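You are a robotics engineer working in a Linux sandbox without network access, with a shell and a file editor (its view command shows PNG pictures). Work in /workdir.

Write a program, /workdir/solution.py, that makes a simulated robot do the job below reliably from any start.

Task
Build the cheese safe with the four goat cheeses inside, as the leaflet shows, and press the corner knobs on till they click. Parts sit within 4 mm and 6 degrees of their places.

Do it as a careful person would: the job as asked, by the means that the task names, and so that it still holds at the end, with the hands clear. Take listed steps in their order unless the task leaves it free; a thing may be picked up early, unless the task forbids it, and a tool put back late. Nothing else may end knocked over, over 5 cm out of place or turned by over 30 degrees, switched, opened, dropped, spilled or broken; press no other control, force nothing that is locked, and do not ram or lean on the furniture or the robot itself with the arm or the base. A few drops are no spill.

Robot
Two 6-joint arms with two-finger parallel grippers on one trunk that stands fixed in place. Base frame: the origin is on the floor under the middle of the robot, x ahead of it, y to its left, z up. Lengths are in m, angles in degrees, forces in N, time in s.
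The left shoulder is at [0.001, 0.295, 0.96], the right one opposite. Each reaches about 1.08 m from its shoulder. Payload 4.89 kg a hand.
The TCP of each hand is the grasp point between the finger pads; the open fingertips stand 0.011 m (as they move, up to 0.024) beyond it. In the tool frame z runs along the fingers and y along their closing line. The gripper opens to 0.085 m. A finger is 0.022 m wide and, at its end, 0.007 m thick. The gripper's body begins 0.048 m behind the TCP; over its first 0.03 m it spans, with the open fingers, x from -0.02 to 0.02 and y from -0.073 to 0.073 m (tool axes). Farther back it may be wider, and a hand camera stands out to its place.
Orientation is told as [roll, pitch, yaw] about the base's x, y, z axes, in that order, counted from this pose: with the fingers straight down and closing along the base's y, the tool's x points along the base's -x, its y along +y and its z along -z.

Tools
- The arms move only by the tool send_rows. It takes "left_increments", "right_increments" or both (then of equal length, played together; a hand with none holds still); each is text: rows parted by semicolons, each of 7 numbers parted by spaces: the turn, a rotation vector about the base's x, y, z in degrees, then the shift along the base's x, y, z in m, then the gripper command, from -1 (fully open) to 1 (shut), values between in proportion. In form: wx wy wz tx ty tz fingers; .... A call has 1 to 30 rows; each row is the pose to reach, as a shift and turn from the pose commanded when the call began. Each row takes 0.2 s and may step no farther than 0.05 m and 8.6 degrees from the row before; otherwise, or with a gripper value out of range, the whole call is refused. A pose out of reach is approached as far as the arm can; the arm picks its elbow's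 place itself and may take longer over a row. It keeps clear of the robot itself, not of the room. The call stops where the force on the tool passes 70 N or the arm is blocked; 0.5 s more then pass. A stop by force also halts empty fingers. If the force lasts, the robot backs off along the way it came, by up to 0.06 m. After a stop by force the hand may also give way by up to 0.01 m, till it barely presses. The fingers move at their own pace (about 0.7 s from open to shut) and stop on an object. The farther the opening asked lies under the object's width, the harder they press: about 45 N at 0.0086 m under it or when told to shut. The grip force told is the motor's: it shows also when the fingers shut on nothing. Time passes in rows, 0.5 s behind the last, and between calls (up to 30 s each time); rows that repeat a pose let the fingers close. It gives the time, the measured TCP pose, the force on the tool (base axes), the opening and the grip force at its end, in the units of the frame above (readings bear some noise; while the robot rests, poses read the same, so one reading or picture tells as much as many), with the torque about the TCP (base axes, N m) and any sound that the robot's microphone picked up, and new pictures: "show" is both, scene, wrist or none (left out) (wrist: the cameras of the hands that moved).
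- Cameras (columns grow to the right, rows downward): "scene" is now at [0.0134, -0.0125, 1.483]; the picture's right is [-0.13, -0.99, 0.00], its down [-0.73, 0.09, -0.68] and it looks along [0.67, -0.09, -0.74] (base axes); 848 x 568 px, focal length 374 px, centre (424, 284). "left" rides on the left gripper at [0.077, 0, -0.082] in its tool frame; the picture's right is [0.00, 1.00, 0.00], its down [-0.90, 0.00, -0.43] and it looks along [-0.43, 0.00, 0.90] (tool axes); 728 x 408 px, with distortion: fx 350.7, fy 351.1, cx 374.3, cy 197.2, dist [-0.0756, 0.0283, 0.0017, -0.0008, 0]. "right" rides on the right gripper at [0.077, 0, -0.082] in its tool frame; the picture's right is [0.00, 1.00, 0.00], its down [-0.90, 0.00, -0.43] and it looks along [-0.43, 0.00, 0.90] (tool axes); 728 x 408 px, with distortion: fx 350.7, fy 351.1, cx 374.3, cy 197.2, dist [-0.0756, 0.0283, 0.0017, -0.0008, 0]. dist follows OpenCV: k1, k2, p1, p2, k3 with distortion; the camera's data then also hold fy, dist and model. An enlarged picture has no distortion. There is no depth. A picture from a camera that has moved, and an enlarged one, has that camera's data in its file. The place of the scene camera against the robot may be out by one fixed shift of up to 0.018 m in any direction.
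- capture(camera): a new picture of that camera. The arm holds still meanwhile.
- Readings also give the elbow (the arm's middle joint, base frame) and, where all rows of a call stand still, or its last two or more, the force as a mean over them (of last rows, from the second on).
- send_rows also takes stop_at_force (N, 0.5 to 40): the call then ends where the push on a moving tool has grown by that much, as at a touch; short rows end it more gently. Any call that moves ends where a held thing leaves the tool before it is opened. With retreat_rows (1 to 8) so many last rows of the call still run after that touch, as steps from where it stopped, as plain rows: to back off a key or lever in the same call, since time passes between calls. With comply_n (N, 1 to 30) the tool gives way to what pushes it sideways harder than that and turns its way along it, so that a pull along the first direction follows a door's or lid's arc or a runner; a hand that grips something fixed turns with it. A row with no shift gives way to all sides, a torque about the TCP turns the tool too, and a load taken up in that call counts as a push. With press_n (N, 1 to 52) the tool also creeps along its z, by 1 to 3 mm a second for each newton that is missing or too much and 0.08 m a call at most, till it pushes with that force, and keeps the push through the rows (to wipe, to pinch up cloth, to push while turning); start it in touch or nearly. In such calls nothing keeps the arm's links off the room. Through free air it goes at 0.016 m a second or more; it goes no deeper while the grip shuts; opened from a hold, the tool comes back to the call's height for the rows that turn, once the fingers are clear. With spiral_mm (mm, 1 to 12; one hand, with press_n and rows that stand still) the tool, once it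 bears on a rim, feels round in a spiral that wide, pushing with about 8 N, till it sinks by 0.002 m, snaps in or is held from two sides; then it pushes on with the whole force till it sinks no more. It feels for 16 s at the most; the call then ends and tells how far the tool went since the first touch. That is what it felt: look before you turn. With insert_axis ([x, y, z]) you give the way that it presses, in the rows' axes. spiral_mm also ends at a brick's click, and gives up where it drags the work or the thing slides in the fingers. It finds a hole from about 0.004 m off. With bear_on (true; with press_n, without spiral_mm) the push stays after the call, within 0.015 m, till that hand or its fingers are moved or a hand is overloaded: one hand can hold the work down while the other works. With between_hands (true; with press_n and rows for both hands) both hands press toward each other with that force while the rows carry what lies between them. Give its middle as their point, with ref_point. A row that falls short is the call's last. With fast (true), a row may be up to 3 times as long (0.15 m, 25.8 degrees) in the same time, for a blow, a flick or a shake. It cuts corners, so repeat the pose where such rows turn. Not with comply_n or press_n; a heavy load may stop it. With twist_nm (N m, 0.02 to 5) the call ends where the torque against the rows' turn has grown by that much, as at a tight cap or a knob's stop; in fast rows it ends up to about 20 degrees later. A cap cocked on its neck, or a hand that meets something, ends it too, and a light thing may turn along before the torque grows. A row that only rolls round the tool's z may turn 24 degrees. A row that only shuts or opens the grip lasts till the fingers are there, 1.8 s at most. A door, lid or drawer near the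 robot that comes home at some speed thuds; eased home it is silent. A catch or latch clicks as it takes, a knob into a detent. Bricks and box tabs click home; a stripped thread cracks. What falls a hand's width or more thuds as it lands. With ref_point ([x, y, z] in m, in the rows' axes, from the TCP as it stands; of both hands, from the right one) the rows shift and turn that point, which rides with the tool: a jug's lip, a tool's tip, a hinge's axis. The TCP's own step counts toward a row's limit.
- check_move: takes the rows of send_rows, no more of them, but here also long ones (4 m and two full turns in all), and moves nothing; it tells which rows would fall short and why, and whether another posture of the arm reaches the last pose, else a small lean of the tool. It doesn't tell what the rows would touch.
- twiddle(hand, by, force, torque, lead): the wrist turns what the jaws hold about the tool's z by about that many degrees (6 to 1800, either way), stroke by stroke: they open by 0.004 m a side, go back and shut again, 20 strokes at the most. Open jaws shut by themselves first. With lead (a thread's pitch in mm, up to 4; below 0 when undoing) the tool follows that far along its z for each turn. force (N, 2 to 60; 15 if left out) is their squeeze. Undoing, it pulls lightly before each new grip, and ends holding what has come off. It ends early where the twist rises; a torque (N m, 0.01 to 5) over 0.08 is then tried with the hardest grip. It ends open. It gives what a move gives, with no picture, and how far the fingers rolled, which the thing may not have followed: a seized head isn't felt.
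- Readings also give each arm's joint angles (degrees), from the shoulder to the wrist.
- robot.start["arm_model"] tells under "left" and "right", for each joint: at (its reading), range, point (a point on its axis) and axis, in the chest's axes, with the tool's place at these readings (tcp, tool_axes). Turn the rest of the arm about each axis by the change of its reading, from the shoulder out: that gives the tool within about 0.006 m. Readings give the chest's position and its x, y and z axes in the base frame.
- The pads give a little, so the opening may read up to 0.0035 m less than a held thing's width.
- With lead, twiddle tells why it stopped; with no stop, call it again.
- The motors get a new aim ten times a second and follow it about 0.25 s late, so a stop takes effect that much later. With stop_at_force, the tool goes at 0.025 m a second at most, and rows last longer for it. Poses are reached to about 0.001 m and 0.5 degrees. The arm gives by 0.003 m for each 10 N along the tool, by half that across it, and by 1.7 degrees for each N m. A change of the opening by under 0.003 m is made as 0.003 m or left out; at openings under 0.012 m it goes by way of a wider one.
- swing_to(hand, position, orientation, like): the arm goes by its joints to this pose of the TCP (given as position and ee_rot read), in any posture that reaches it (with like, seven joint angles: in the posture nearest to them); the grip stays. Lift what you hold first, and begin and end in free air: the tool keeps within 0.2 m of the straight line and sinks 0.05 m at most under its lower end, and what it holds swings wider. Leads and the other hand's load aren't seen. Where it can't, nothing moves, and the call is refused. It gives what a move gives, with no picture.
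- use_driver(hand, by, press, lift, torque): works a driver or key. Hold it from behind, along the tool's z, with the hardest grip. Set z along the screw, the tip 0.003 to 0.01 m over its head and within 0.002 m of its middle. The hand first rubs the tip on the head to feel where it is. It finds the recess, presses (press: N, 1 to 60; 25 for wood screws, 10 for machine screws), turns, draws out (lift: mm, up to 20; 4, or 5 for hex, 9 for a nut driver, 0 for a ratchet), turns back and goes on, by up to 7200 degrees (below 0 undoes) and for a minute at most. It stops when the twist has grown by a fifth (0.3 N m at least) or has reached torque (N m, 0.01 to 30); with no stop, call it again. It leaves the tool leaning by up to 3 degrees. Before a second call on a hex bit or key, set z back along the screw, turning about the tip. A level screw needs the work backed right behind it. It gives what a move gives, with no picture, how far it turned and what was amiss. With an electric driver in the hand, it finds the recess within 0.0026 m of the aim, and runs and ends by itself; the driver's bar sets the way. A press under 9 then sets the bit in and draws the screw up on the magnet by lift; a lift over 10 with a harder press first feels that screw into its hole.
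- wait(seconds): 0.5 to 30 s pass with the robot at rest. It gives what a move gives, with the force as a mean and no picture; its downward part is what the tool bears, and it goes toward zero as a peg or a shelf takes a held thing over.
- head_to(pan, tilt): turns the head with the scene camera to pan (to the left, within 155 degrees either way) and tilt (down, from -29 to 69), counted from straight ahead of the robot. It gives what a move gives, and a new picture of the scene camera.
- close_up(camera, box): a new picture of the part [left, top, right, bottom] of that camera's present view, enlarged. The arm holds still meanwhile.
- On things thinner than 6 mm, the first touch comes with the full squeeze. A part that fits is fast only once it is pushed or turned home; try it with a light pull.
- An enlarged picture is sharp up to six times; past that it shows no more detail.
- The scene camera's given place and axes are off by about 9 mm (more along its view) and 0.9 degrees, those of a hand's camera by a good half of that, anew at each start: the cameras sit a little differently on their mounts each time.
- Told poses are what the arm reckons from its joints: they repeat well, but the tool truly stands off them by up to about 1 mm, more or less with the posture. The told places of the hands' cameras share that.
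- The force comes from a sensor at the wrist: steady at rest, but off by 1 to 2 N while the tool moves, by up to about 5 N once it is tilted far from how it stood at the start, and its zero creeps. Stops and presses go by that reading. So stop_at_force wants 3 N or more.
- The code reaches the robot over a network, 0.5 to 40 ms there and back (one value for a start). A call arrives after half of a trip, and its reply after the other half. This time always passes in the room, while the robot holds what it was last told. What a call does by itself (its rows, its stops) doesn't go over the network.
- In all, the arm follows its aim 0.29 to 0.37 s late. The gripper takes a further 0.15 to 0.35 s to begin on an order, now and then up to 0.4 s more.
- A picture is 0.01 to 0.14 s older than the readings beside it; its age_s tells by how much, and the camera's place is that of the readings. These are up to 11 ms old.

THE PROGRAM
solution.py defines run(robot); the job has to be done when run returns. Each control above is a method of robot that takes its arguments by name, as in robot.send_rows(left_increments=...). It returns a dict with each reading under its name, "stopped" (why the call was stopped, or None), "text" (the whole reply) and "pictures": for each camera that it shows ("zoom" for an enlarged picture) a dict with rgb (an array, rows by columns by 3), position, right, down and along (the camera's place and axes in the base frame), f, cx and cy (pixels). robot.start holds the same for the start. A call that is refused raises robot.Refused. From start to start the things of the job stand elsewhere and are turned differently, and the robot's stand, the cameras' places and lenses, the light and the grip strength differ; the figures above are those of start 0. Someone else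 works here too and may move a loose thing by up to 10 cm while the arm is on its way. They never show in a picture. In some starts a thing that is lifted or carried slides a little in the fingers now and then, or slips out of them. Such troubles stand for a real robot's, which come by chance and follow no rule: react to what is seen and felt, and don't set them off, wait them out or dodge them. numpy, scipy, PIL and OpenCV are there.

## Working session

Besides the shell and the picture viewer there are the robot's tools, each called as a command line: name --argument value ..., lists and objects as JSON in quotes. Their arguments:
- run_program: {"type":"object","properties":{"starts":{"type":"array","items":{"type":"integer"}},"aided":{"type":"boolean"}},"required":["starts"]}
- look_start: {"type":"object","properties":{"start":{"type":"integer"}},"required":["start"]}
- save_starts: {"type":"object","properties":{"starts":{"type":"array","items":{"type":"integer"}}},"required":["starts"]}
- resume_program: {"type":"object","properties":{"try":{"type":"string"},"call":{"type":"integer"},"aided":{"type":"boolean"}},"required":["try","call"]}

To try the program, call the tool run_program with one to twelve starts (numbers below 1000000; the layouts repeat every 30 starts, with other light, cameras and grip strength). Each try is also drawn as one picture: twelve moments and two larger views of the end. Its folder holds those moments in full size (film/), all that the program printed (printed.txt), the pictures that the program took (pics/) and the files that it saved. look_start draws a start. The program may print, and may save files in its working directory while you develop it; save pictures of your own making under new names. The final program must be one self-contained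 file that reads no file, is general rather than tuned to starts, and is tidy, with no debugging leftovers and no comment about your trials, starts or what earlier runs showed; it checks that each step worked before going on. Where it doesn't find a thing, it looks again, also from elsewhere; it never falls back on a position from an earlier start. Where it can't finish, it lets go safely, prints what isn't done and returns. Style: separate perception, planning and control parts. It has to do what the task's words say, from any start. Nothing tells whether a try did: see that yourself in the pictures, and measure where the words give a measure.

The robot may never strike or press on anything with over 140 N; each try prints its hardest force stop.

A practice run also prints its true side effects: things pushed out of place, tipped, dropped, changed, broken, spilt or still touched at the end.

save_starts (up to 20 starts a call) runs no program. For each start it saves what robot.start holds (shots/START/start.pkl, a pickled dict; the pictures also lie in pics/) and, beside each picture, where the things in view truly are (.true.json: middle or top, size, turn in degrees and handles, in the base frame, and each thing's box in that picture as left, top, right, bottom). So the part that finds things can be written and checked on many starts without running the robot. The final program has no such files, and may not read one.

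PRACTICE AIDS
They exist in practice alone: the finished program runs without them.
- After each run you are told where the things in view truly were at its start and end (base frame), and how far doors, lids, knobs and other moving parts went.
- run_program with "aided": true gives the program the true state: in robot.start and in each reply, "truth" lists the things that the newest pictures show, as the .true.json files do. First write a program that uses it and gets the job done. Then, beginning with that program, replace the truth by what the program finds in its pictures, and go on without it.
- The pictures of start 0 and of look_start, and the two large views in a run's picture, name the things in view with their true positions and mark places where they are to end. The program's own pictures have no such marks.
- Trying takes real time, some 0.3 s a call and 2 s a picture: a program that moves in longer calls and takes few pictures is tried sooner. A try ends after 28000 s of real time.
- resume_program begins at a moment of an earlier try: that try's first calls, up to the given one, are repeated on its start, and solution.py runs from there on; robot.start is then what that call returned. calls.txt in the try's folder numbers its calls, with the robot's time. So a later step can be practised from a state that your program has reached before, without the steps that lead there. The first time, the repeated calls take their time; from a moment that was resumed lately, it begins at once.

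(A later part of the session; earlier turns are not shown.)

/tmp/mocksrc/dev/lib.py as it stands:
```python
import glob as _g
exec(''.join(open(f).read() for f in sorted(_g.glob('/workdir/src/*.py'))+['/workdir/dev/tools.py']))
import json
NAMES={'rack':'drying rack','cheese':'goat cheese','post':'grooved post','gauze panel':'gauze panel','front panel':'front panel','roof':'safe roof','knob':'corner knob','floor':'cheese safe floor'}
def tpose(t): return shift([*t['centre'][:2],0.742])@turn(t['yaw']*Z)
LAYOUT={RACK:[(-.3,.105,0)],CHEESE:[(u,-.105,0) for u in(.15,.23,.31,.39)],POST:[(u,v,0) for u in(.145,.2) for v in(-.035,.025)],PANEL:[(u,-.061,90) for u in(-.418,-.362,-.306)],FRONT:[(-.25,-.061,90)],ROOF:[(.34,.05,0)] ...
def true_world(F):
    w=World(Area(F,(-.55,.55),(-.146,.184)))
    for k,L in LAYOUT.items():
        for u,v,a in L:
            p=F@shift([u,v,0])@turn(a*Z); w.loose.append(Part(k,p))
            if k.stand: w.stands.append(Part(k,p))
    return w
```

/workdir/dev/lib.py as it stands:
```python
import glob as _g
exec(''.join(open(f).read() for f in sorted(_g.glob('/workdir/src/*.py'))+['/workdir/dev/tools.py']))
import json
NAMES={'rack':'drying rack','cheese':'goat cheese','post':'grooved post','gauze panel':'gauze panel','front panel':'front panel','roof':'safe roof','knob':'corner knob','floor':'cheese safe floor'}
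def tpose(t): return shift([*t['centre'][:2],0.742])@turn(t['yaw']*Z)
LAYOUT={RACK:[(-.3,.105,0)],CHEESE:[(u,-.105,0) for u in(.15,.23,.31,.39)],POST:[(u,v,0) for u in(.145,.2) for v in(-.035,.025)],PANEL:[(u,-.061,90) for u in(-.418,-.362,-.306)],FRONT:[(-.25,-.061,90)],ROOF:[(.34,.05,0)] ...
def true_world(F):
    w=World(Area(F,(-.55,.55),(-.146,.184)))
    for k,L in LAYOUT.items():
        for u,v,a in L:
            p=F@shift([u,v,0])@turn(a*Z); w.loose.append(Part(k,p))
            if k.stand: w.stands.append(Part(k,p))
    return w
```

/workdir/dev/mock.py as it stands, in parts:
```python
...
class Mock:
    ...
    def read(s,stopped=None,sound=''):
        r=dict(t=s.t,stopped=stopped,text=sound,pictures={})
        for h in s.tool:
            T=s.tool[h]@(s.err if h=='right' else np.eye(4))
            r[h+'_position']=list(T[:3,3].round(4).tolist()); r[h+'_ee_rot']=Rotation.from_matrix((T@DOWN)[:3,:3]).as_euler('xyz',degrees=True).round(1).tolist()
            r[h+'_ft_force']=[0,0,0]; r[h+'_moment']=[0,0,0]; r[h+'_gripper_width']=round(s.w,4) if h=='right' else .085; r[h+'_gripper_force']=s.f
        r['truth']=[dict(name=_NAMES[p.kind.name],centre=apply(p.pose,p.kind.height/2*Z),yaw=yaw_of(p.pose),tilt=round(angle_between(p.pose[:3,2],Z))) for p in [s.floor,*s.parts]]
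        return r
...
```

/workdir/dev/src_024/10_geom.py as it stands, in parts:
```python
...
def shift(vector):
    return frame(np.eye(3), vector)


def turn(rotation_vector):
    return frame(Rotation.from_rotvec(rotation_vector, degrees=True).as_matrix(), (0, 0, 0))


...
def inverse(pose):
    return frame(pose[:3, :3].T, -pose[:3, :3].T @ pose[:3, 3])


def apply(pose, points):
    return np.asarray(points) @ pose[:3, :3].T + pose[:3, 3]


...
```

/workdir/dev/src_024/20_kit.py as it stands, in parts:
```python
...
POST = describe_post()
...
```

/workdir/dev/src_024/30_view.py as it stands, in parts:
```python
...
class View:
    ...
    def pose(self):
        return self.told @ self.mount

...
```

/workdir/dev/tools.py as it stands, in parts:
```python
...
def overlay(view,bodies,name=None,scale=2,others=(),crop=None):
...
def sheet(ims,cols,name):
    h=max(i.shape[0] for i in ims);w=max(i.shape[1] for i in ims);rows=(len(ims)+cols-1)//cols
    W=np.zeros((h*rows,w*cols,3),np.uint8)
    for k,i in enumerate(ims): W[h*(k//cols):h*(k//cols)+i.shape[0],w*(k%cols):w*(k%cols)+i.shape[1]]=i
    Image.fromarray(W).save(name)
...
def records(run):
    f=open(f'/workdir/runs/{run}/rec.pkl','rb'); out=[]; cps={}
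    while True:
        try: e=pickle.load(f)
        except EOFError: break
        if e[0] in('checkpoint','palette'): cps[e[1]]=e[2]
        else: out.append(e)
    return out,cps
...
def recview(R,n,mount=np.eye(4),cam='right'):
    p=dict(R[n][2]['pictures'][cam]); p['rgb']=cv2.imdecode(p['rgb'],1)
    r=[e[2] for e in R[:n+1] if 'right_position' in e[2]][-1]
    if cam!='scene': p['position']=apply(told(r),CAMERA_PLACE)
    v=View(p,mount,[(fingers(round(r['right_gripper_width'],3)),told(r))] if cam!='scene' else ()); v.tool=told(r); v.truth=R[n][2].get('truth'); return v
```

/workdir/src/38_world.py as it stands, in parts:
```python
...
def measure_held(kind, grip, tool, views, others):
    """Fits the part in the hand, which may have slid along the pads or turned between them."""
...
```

```bash
cd /workdir; cat dev/tools.py | head -60; grep -n "def recview" -B2 -A12 dev/tools.py dev/harness.py | head -40; for r in 021_start352 021_start354 022_start359 020_start350 013_start337; do echo $r; grep -n -B6 -m1 "gap post (0, 0) 0.01" runs/$r/log.txt | cut -c1-170; grep "job post" runs/$r/log.txt | head -0; done
```

```text
import pickle,glob,sys,time,os
from PIL import Image
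np.set_printoptions(precision=4,suppress=True,linewidth=200)
def loadpic(p): return pickle.load(open(p,'rb'))
def overlay(view,bodies,name=None,scale=2,others=(),crop=None):
    im=cv2.resize(view.rgb.astype(np.uint8),None,fx=scale,fy=scale,interpolation=cv2.INTER_CUBIC)
    for sh,T in bodies:
        e=EdgeSamples(view,sh,T,others,0.001,count=600)
        if not len(e.points): continue
        m,t=e.match(np.zeros(len(e.points)),max(1,0.0004/e.pixel))
        for o,mm,tt in zip(e.origins,m,t):
            c=(0,255,0) if tt>0.12 and abs(mm)<max(1,0.0004/e.pixel) else (255,0,255)
            cv2.circle(im,tuple(np.round(((o+0.5)*scale-0.5)*16).astype(int)),12,c,-1,cv2.LINE_AA,4)
    if crop: im=im[crop[1]*scale:crop[3]*scale,crop[0]*scale:crop[2]*scale]
    if name: Image.fromarray(im).save(name)
    return im
def sheet(ims,cols,name):
    h=max(i.shape[0] for i in ims);w=max(i.shape[1] for i in ims);rows=(len(ims)+cols-1)//cols
    W=np.zeros((h*rows,w*cols,3),np.uint8)
    for k,i in enumerate(ims): W[h*(k//cols):h*(k//cols)+i.shape[0],w*(k%cols):w*(k%cols)+i.shape[1]]=i
    Image.fromarray(W).save(name)
def backproject(view,px,z):
    xy=(np.array(px,float)-view.middle)/view.focal
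    if view.distortion is not None:
        xy=cv2.undistortPoints(xy.reshape(-1,1,2),np.eye(3),np.array(view.distortion)).reshape(xy.shape)
    d=np.concatenate([xy,np.ones(xy.shape[:-1]+(1,))],-1)@view.pose[:3,:3].T
    o=view.pose[:3,3]
    return o+d*((z-o[2])/d[...,2:])
def rectify(view,T,xr,yr,res):
    xs=np.arange(*xr,res);ys=np.arange(*yr,res)[::-1]
    P=np.dstack([*np.meshgrid(xs,ys),np.zeros((len(ys),len(xs)))])
    return cv2.remap(view.rgb,view.project(apply(T,P)).astype(np.float32),None,cv2.INTER_CUBIC).clip(0,255).astype(np.uint8)
def escore(sh,T,views,others=(),wmm=0.25):
    tot=[]
    for v in views:
        e=EdgeSamples(v,sh,T,others,0.001,count=600)
        if len(e.points)<5: continue
        m,t=e.match(np.zeros(len(e.points)),max(0.6,wmm*1e-3/e.pixel)); tot.append(t.mean())
    return np.mean(tot)
def tune(fn,par,items,spread,steps=(0.0006,0.0003,0.00015),keys=None,others=()):
    """items: list of (pose, views)"""
    par=dict(par); items=[list(i) for i in items]
    for st in steps:
        for rep in range(2):
            sh=fn(**par)
            for it in items: it[0]=fit_shape(sh,it[0],it[1],spread,others,reaches=(0.002,0.001)).pose
            for k in keys or par:
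                c=[par[k]+d*st for d in(-2,-1,0,1,2)]
                sc=[]
                for x in c:
                    try: s=fn(**{**par,k:x}); sc.append(np.mean([escore(s,T,V,others,max(0.2,st*700)) for T,V in items]))
                    except Exception as ex: sc.append(0)
                par[k]=c[int(np.argmax(sc))]
    return {k:round(float(v),5) for k,v in par.items()},[i[0] for i in items]
NOTES=[]
def note(*a): NOTES.append(a)
def records(run):
    f=open(f'/workdir/runs/{run}/rec.pkl','rb'); out=[]; cps={}
    while True:
        try: e=pickle.load(f)
dev/tools.py-64-    return out,cps
dev/tools.py-65-def told(r,h='right'): return frame(Rotation.from_euler('xyz',r[h+'_ee_rot'],degrees=True).as_matrix(),r[h+'_position'])@DOWN
dev/tools.py:66:def recview(R,n,mount=np.eye(4),cam='right'):
dev/tools.py-67-    p=dict(R[n][2]['pictures'][cam]); p['rgb']=cv2.imdecode(p['rgb'],1)
dev/tools.py-68-    r=[e[2] for e in R[:n+1] if 'right_position' in e[2]][-1]
dev/tools.py-69-    if cam!='scene': p['position']=apply(told(r),CAMERA_PLACE)
dev/tools.py-70-    v=View(p,mount,[(fingers(round(r['right_gripper_width'],3)),told(r))] if cam!='scene' else ()); v.tool=told(r); v.truth=R[n][2].get('truth'); return v
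021_start352
210-   #69 144.9 send_rows n1  [0.9486, -0.3535, 0.8762] [0.0, -10.1, 45.1] F [-0.4, 0.1, 1.2] M [-0.06, -0.04, 0.0] w 0.0201 21.4  
211-   #70 150.4 send_rows n19  [0.8309, -0.3748, 0.9174] [0.2, -10.1, 135.1] F [0.0, 0.0, -0.3] M [0.04, 0.0, 0.01] w 0.0201 21.5  
212-   #71 capture
213- held post q 0.88/584 vs grip (-0.1 3.5 -1.1 mm; 0.3 0.2 -0.0) err(0.1 3.4 -0.5; yaw 0.1 tilt 1)
214- safe q 0.80/1021 err(0.3 -0.9 0.1; yaw 0.0 tilt 0) part vs seat (0.4 2.7 29.8 mm; 0.4 0.4 0.1)
215-   #72 152.8 send_rows n2 {'stop_at_force': 8} [0.8314, -0.3767, 0.9062] [0.0, -9.6, 135.1] F [-0.2, 0.0, 1.4] M [0.04, 0.03, 0.02] w 0.0201 22.3 stopped in row 2 (ri
216:  gap post (0, 0) 0.0186
021_start354
444-   #189 365.7 send_rows n1  [0.9683, -0.398, 0.8759] [0.2, -15.1, 44.1] F [0.6, -1.5, 0.8] M [0.2, 0.1, 0.06] w 0.0199 35.1  
445-   #190 370.7 send_rows n19  [0.8127, -0.3789, 0.9164] [-0.4, -15.1, 134.2] F [-0.6, 0.4, -0.6] M [-0.05, -0.05, -0.02] w 0.0199 35.1  
446-   #191 capture
447- held post q 0.89/627 vs grip (0.7 1.4 -0.1 mm; 0.1 -0.3 0.2) err(0.6 2.9 0.6; yaw 0.3 tilt 1)
448- safe q 0.81/1540 err(0.1 0.5 0.2; yaw 0.1 tilt 0) part vs seat (1.5 1.4 29.9 mm; 0.2 -0.7 0.1)
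449-   #192 372.4 send_rows n2 {'stop_at_force': 8} [0.8132, -0.3801, 0.9057] [0.0, -14.8, 134.1] F [-0.5, 0.0, -0.5] M [0.0, -0.05, -0.03] w 0.0199 34.9 stopped in row 2
450:  gap post (0, 0) 0.0192
022_start359
359-   #141 281.7 send_rows n1  [0.9418, -0.4558, 0.876] [0.0, -4.9, 43.6] F [0.2, 0.6, 0.6] M [-0.03, 0.08, 0.03] w 0.02 41.8  
360-   #142 286.6 send_rows n19  [0.8276, -0.3941, 0.9178] [0.0, -5.0, 133.7] F [-0.1, 0.0, -0.1] M [0.02, 0.0, -0.01] w 0.02 41.7  
361-   #143 capture
362- held post q 0.70/507 vs grip (0.3 2.8 -1.4 mm; 0.2 -0.1 0.1) err(0.5 3.5 -0.3; yaw -0.2 tilt 0)
363- safe q 0.75/1073 err(-0.7 -0.2 0.3; yaw -0.1 tilt 0) part vs seat (0.3 2.5 29.9 mm; 0.3 -0.2 -0.1)
364-   #144 289.0 send_rows n2 {'stop_at_force': 8} [0.829, -0.3957, 0.906] [0.0, -5.0, 133.7] F [0.1, 0.2, 0.7] M [-0.02, 0.03, 0.01] w 0.02 41.8 stopped in row 2 (right
365:  gap post (0, 0) 0.0181
020_start350
380- safe q 0.76/1118 err(-0.1 -0.3 0.1; yaw -0.5 tilt 0) part vs seat (0.4 7.1 30.6 mm; 2.5 0.3 0.1)
381-   #150 296.4 send_rows n5  [0.8094, -0.3803, 0.9169] [0.0, -2.0, 135.6] F [-0.1, 0.2, 0.8] M [-0.02, -0.02, 0.0] w 0.0201 27.8  
382-   #151 capture
383- held post q 0.83/538 vs grip (0.2 0.2 -0.3 mm; -0.0 -0.0 0.1) err(0.1 1.9 -0.9; yaw -0.3 tilt 0)
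384- safe q 0.78/1167 err(0.3 -0.2 -0.0; yaw -0.4 tilt 0) part vs seat (-0.5 0.3 30.8 mm; 0.0 0.1 0.1)
385-   #152 298.8 send_rows n2 {'stop_at_force': 8} [0.8097, -0.3803, 0.9045] [0.0, -1.9, 135.6] F [0.3, -0.2, 1.7] M [-0.02, -0.03, 0.02] w 0.0201 28.4 stopped in row 2 
386:  gap post (0, 0) 0.0184
013_start337
209-   #69 141.4 send_rows n1  [0.9257, -0.3525, 0.8768] [0.1, -5.0, 46.6] F [0.4, -0.1, 1.0] M [0.0, 0.08, 0.01] w 0.0201 23.8  
210-   #70 147.1 send_rows n21  [0.8093, -0.3749, 0.9184] [0.0, -5.0, 135.6] F [0.4, 0.1, 0.3] M [0.01, 0.05, 0.0] w 0.0201 24.1  
211-   #71 capture
212- held post q 0.77/550 vs grip (0.8 3.5 -1.2 mm; 0.4 -0.3 0.2) err(0.6 3.0 0.3; yaw -0.2 tilt 0)
213- safe q 0.75/1036 err(0.1 1.2 0.8; yaw -0.3 tilt 0) part vs seat (1.7 3.1 30.0 mm; 0.4 -0.3 0.1)
214-   #72 149.6 send_rows n2 {'stop_at_force': 8} [0.8108, -0.3771, 0.9067] [-0.1, -4.9, 135.6] F [0.8, 0.0, 1.2] M [0.01, 0.0, 0.01] w 0.0201 24.0 stopped in row 2 (rig
215:  gap post (0, 0) 0.0183
```

```bash
cd /workdir; cat dev/harness.py
```

```text
# ---- development harness ----
import pickle as _pk, time as _time, traceback as _tb, base64 as _b64, zlib as _zl
np.set_printoptions(precision=4,suppress=True,linewidth=250)
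_KINDS={k.name:k for k in (FLOOR,*LEAFLET_STEPS)}
_NAMES={'rack':'drying rack','cheese':'goat cheese','post':'grooved post','gauze panel':'gauze panel','front panel':'front panel','roof':'safe roof','knob':'corner knob','floor':'cheese safe floor'}
class _S: n=0; log=None; truth=[]; verbose=False; notes=[]; t=0; quiet=False; cpu=0
def _log(*a,show=False):
    s=' '.join(str(x) for x in a)
    if _S.log: _S.log.write(s+'\n'); _S.log.flush()
    if (show or _S.verbose) and not _S.quiet: print(s)
def _d(a,b):
    r,v=difference(a,b); R=a[:3,:3].T
    return '(%.1f %.1f %.1f mm; %.1f %.1f %.1f)'%(*(1000*R@v),*(R@r))
def _true(name,pose,kind=None):
    k=_KINDS[name]; c=apply(pose,k.height/2*Z)
    T=[t for t in _S.truth if t['name']==_NAMES[name]]
    if not T: return ''
    t=min(T,key=lambda t:np.linalg.norm(c-t['centre']))
    e=1000*pose[:3,:3].T@(c-t['centre'])
    return 'err(%.1f %.1f %.1f; yaw %.1f tilt %s)'%(*e,(yaw_of(pose)-t['yaw']+180)%360-180,t['tilt'])
def _state(b):
    w=b.world
    return dict(mount=b.arm.mount,opening=b.arm.opening,strength=b.arm.strength,board=(w.board.pose,w.board.xs,w.board.ys),floor=w.floor,built=[(k.name,s) for k,s in w.built],
                loose=[(p.kind.name,p.pose) for p in w.loose if not p.views],stands=[(p.kind.name,p.pose) for p in w.stands],kin=b.planner.kinematics.__dict__,kin2=b.planner.helper.kinematics.__dict__,
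                last=w.last_seen,dropped=b.dropped,proud=w.proud)
def _pack(p): return {getattr(k,'name',k):np.uint8(np.round(np.log(c/1e-7+1)*16)) for k,c in p.chances.items()}
def _restore(b,s):
    b.arm.mount=s['mount']; b.arm.opening=s['opening']; b.arm.strength=s.get('strength',45)
    w=b.world=World(Area(*s['board'])); w.floor=s['floor']; ks=[Kinematics.__new__(Kinematics) for _ in range(2)]
    ks[0].__dict__.update(s['kin']); ks[1].__dict__.update(s['kin2']); b.planner=Rescue(*ks,w)
    w.built=[(_KINDS[k],i) for k,i in s['built']]; w.loose=[Part(_KINDS[k],p) for k,p in s['loose']]; w.stands=[Part(_KINDS[k],p) for k,p in s['stands']]
    w.last_seen=s['last']; b.dropped=s['dropped']; w.proud=s['proud']
    if 'palette' in s: w.palette=Palette.__new__(Palette); w.palette.chances={_KINDS.get(k,k):np.float32((np.exp(c/16)-1)*1e-7) for k,c in s['palette'].items()}
def _where(kind,pose,w):
    m=kind.shape.middle(pose); T=[t for t in _S.truth if t['name']==_NAMES[kind.name]]; s='uvh %s tilt %.0f yaw %.0f'%(apply(inverse(w.floor),m).round(4),tilt_of(pose),yaw_of(inverse(w.floor)@pose))
    if T:
        t=min(T,key=lambda t:np.linalg.norm(m-t['centre'])); s+=' err %s true tilt %s'%((1000*(m-t['centre'])).round(1),t['tilt'])
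    return s
def note(tag,*a):
    _S.notes.append((_S.n,tag,*a))
    if tag=='checkpoint':
        if _S.rec: _pk.dump(('checkpoint',_S.n,_state(a[0])),_S.rec); _S.rec.flush()
        _log('== call',_S.n,'t %.0f cpu %.0f'%(_S.t,_time.process_time()),'built',len(a[0].world.built))
    elif tag=='mount': _log('mount',_d(np.eye(4),a[0]),'q %.2f'%a[1].quality,'floor',a[1].pose[:3,3],_true('floor',a[1].pose),show=True)
    elif tag=='surveyed':
        w=a[0]
        if _S.rec: _pk.dump(('palette',-1,_pack(w.palette)),_S.rec)
        _log('found',{k.name[:5]:len(w.loose_parts(k)) for k in LEAFLET_STEPS},show=True)
        for p in w.loose: _log('  ',p.kind.name,(inverse(w.floor)@p.pose)[:3,3],round(yaw_of(inverse(w.floor)@p.pose),1),_true(p.kind.name,p.pose))
    elif tag=='loose': _log(' loose',a[0],'q %.2f/%.0f'%(a[1].quality,a[1].length),_d(a[2],a[1].pose),_true(a[0],a[1].pose))
    elif tag=='placed': _log(' placed',a[0],a[3],'q %.2f/%.0f'%(a[1].quality,a[1].length),_d(a[2],a[1].pose),_true(a[0],a[2]))
    elif tag=='held':
        job,held,tool,w=a; name=job.kind.name
        _log(' held',name,'q %.2f/%.0f'%(held.quality,held.length),'vs grip',_d(tool@inverse(job.grip),held.pose),_true(name,held.pose))
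    elif tag=='safe':
        safe,job,tool=a
        _log(' safe q %.2f/%.0f'%(safe.quality,safe.length),_true('floor',safe.pose),'part vs seat',_d(safe.pose@job.seat,tool@inverse(job.grip)))
    elif tag=='route': pass
    elif tag=='suspects':
        for fit in a[0]: _log(' suspect',a[1].name,'q %.2f/%.0f'%(fit.quality,fit.length),_where(a[1],fit.pose,a[2]))
    elif tag=='fallen':
        part,rough,fit,w=a; _log(' fallen',part.kind.name,'rough %.2f q %.2f'%(rough.quality,fit.quality),fit.shown.round(),'moved',_d(part.pose,fit.pose),_where(part.kind,fit.pose,w))
    elif tag=='catch': _log(' catch',a[0].kind.name,'cost %.0f lean %.0f slant %s'%(a[1],lean_of(a[2]),_d(np.eye(4),a[0].slant)),'grip',a[0].grip[:3,3],'tilt %.0f'%lean_of(a[0].grip))
    elif tag=='missed': _log(' MISSED',a[0].kind.name,a[1][:3,3],show=True)
    elif tag=='mishap': _log(' MISHAP',a[0])
    else: _log(' ',tag,*[round(float(x),4) if isinstance(x,(float,np.floating)) else x for x in a],show=False)
_S.rec=None
class _Recorder:
    def __init__(s,robot):
        s._r=robot; s.start=robot.start; s.Refused=robot.Refused; s._save('start',{},robot.start)
    def _save(s,name,kw,r):
        if r.get('truth'): _S.truth=r['truth']
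        _S.t=r.get('t',_S.t)
        if _S.rec:
            q=dict(r); q['pictures']={c:{**p,'rgb':cv2.imencode('.png',np.ascontiguousarray(p['rgb']),[cv2.IMWRITE_PNG_COMPRESSION,1])[1]} for c,p in (r.get('pictures') or {}).items()}
            _pk.dump((name,kw,q),_S.rec); _S.rec.flush()
        if 'right_position' in r and name!='start':
            ex=[l for l in r['text'].split('\n') if not l.startswith(('left_','right_','chest','head','t:','right joints','left joints','stopped'))]
            h='left' if 'left_increments' in kw else 'right'; rows=kw.get(h+'_increments','').split(';')
            _log('   #%d %.1f %s %s%d'%(_S.n,r['t'],name,'L' if h=='left' else 'n',len(rows)),{k:v for k,v in kw.items() if 'incr' not in k} or '',r[h+'_position'],r[h+'_ee_rot'],'F',r[h+'_ft_force'],'M',r[h+'_moment'],'w',r[h+'_gripper_width'],r[h+'_gripper_force'],(r['stopped'] or '')[:90],ex or '')
        elif name!='start': _log('   #%d %s'%(_S.n,name))
    def __getattr__(s,name):
        def call(**kw):
            _S.n+=1
            r=getattr(s._r,name)(**kw); s._save(name,kw,r); return r
        return call
_run=run
def run(robot):
    _S.log=open('log.txt','w'); _S.rec=open('rec.pkl','wb')
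    if _RESUME:
        state=_pk.loads(_zl.decompress(_b64.b64decode(_RESUME)))
        def survey(b):
            _restore(b,state)
            if 'palette' in state: _pk.dump(('palette',-1,state['palette']),_S.rec)
        Builder.survey=survey
    try: _run(_Recorder(robot))
    except Exception: _log(_tb.format_exc(),show=True)
    except BaseException as e: _log('practice stop',type(e).__name__,show=True)
    _log('end: calls',_S.n,'t',_S.t,'cpu %.0f'%_time.process_time(),show=True)
```

```bash
cd /workdir; cat > /tmp/t5.py <<'EOF'
exec(open('/workdir/dev/data.py').read())
ims=[]
for run,n in (('021_start352',71),('021_start354',191),('022_start359',143),('013_start337',71)):
    R,c=records(run); st=c[max(k for k in c if k<n)]
    v=recview(R,n,st['mount']); 
    t=max([t for t in v.truth if 'post' in t['name']],key=lambda t:t['centre'][2]-5*np.linalg.norm(np.array(t['centre'][:2])-v.tool[:2,3]))
    T=shift(t['centre'])@turn(t['yaw']*Z)@shift(-POST.shape.centre)
    grip=inverse(T)@v.tool
    f=measure_held(POST,grip,v.tool,[v],[]); print(run,t,1000*(inverse(T)@f.pose)[:3,3],f.quality, 'eye',apply(inverse(T),v.pose[:3,3]))
    crop=(290,120,460,400)
    ims+=[cv2.resize(v.rgb[crop[1]:crop[3],crop[0]:crop[2]].astype(np.uint8),None,fx=3,fy=3,interpolation=cv2.INTER_CUBIC),overlay(v,[(POST.shape,f.pose)],scale=3,crop=crop)]
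sheet(ims,4,'/tmp/f5.png')
EOF
export OMP_NUM_THREADS=1 OPENBLAS_NUM_THREADS=1; python /tmp/t5.py
```

```text
021_start352 {'name': 'grooved post', 'centre': [0.83, -0.374, 0.862], 'size': [0.02, 0.02, 0.157], 'yaw': 45.0, 'tilt': 1, 'foot_top_z': [0.783, 0.94]} [-0.3107  3.8519 -0.5927] 0.8749999999999999 eye [-0.0013 -0.089   0.2   ]
021_start354 {'name': 'grooved post', 'centre': [0.812, -0.378, 0.861], 'size': [0.02, 0.02, 0.157], 'yaw': 44.0, 'tilt': 1, 'foot_top_z': [0.783, 0.94]} [ 0.7346 -0.0829  1.496 ] 0.8353658536585367 eye [-0.     -0.0947  0.1885]
022_start359 {'name': 'grooved post', 'centre': [0.827, -0.394, 0.862], 'size': [0.02, 0.02, 0.157], 'yaw': 44.0, 'tilt': 0, 'foot_top_z': [0.784, 0.941]} [0.5384 1.1139 0.3232] 0.6874999999999999 eye [ 0.001  -0.0834  0.2159]
013_start337 {'name': 'grooved post', 'centre': [0.808, -0.374, 0.862], 'size': [0.02, 0.02, 0.157], 'yaw': 46.0, 'tilt': 0, 'foot_top_z': [0.784, 0.941]} [0.9857 1.4471 0.639 ] 0.7701863354037267 eye [ 0.0008 -0.0905  0.2103]
```

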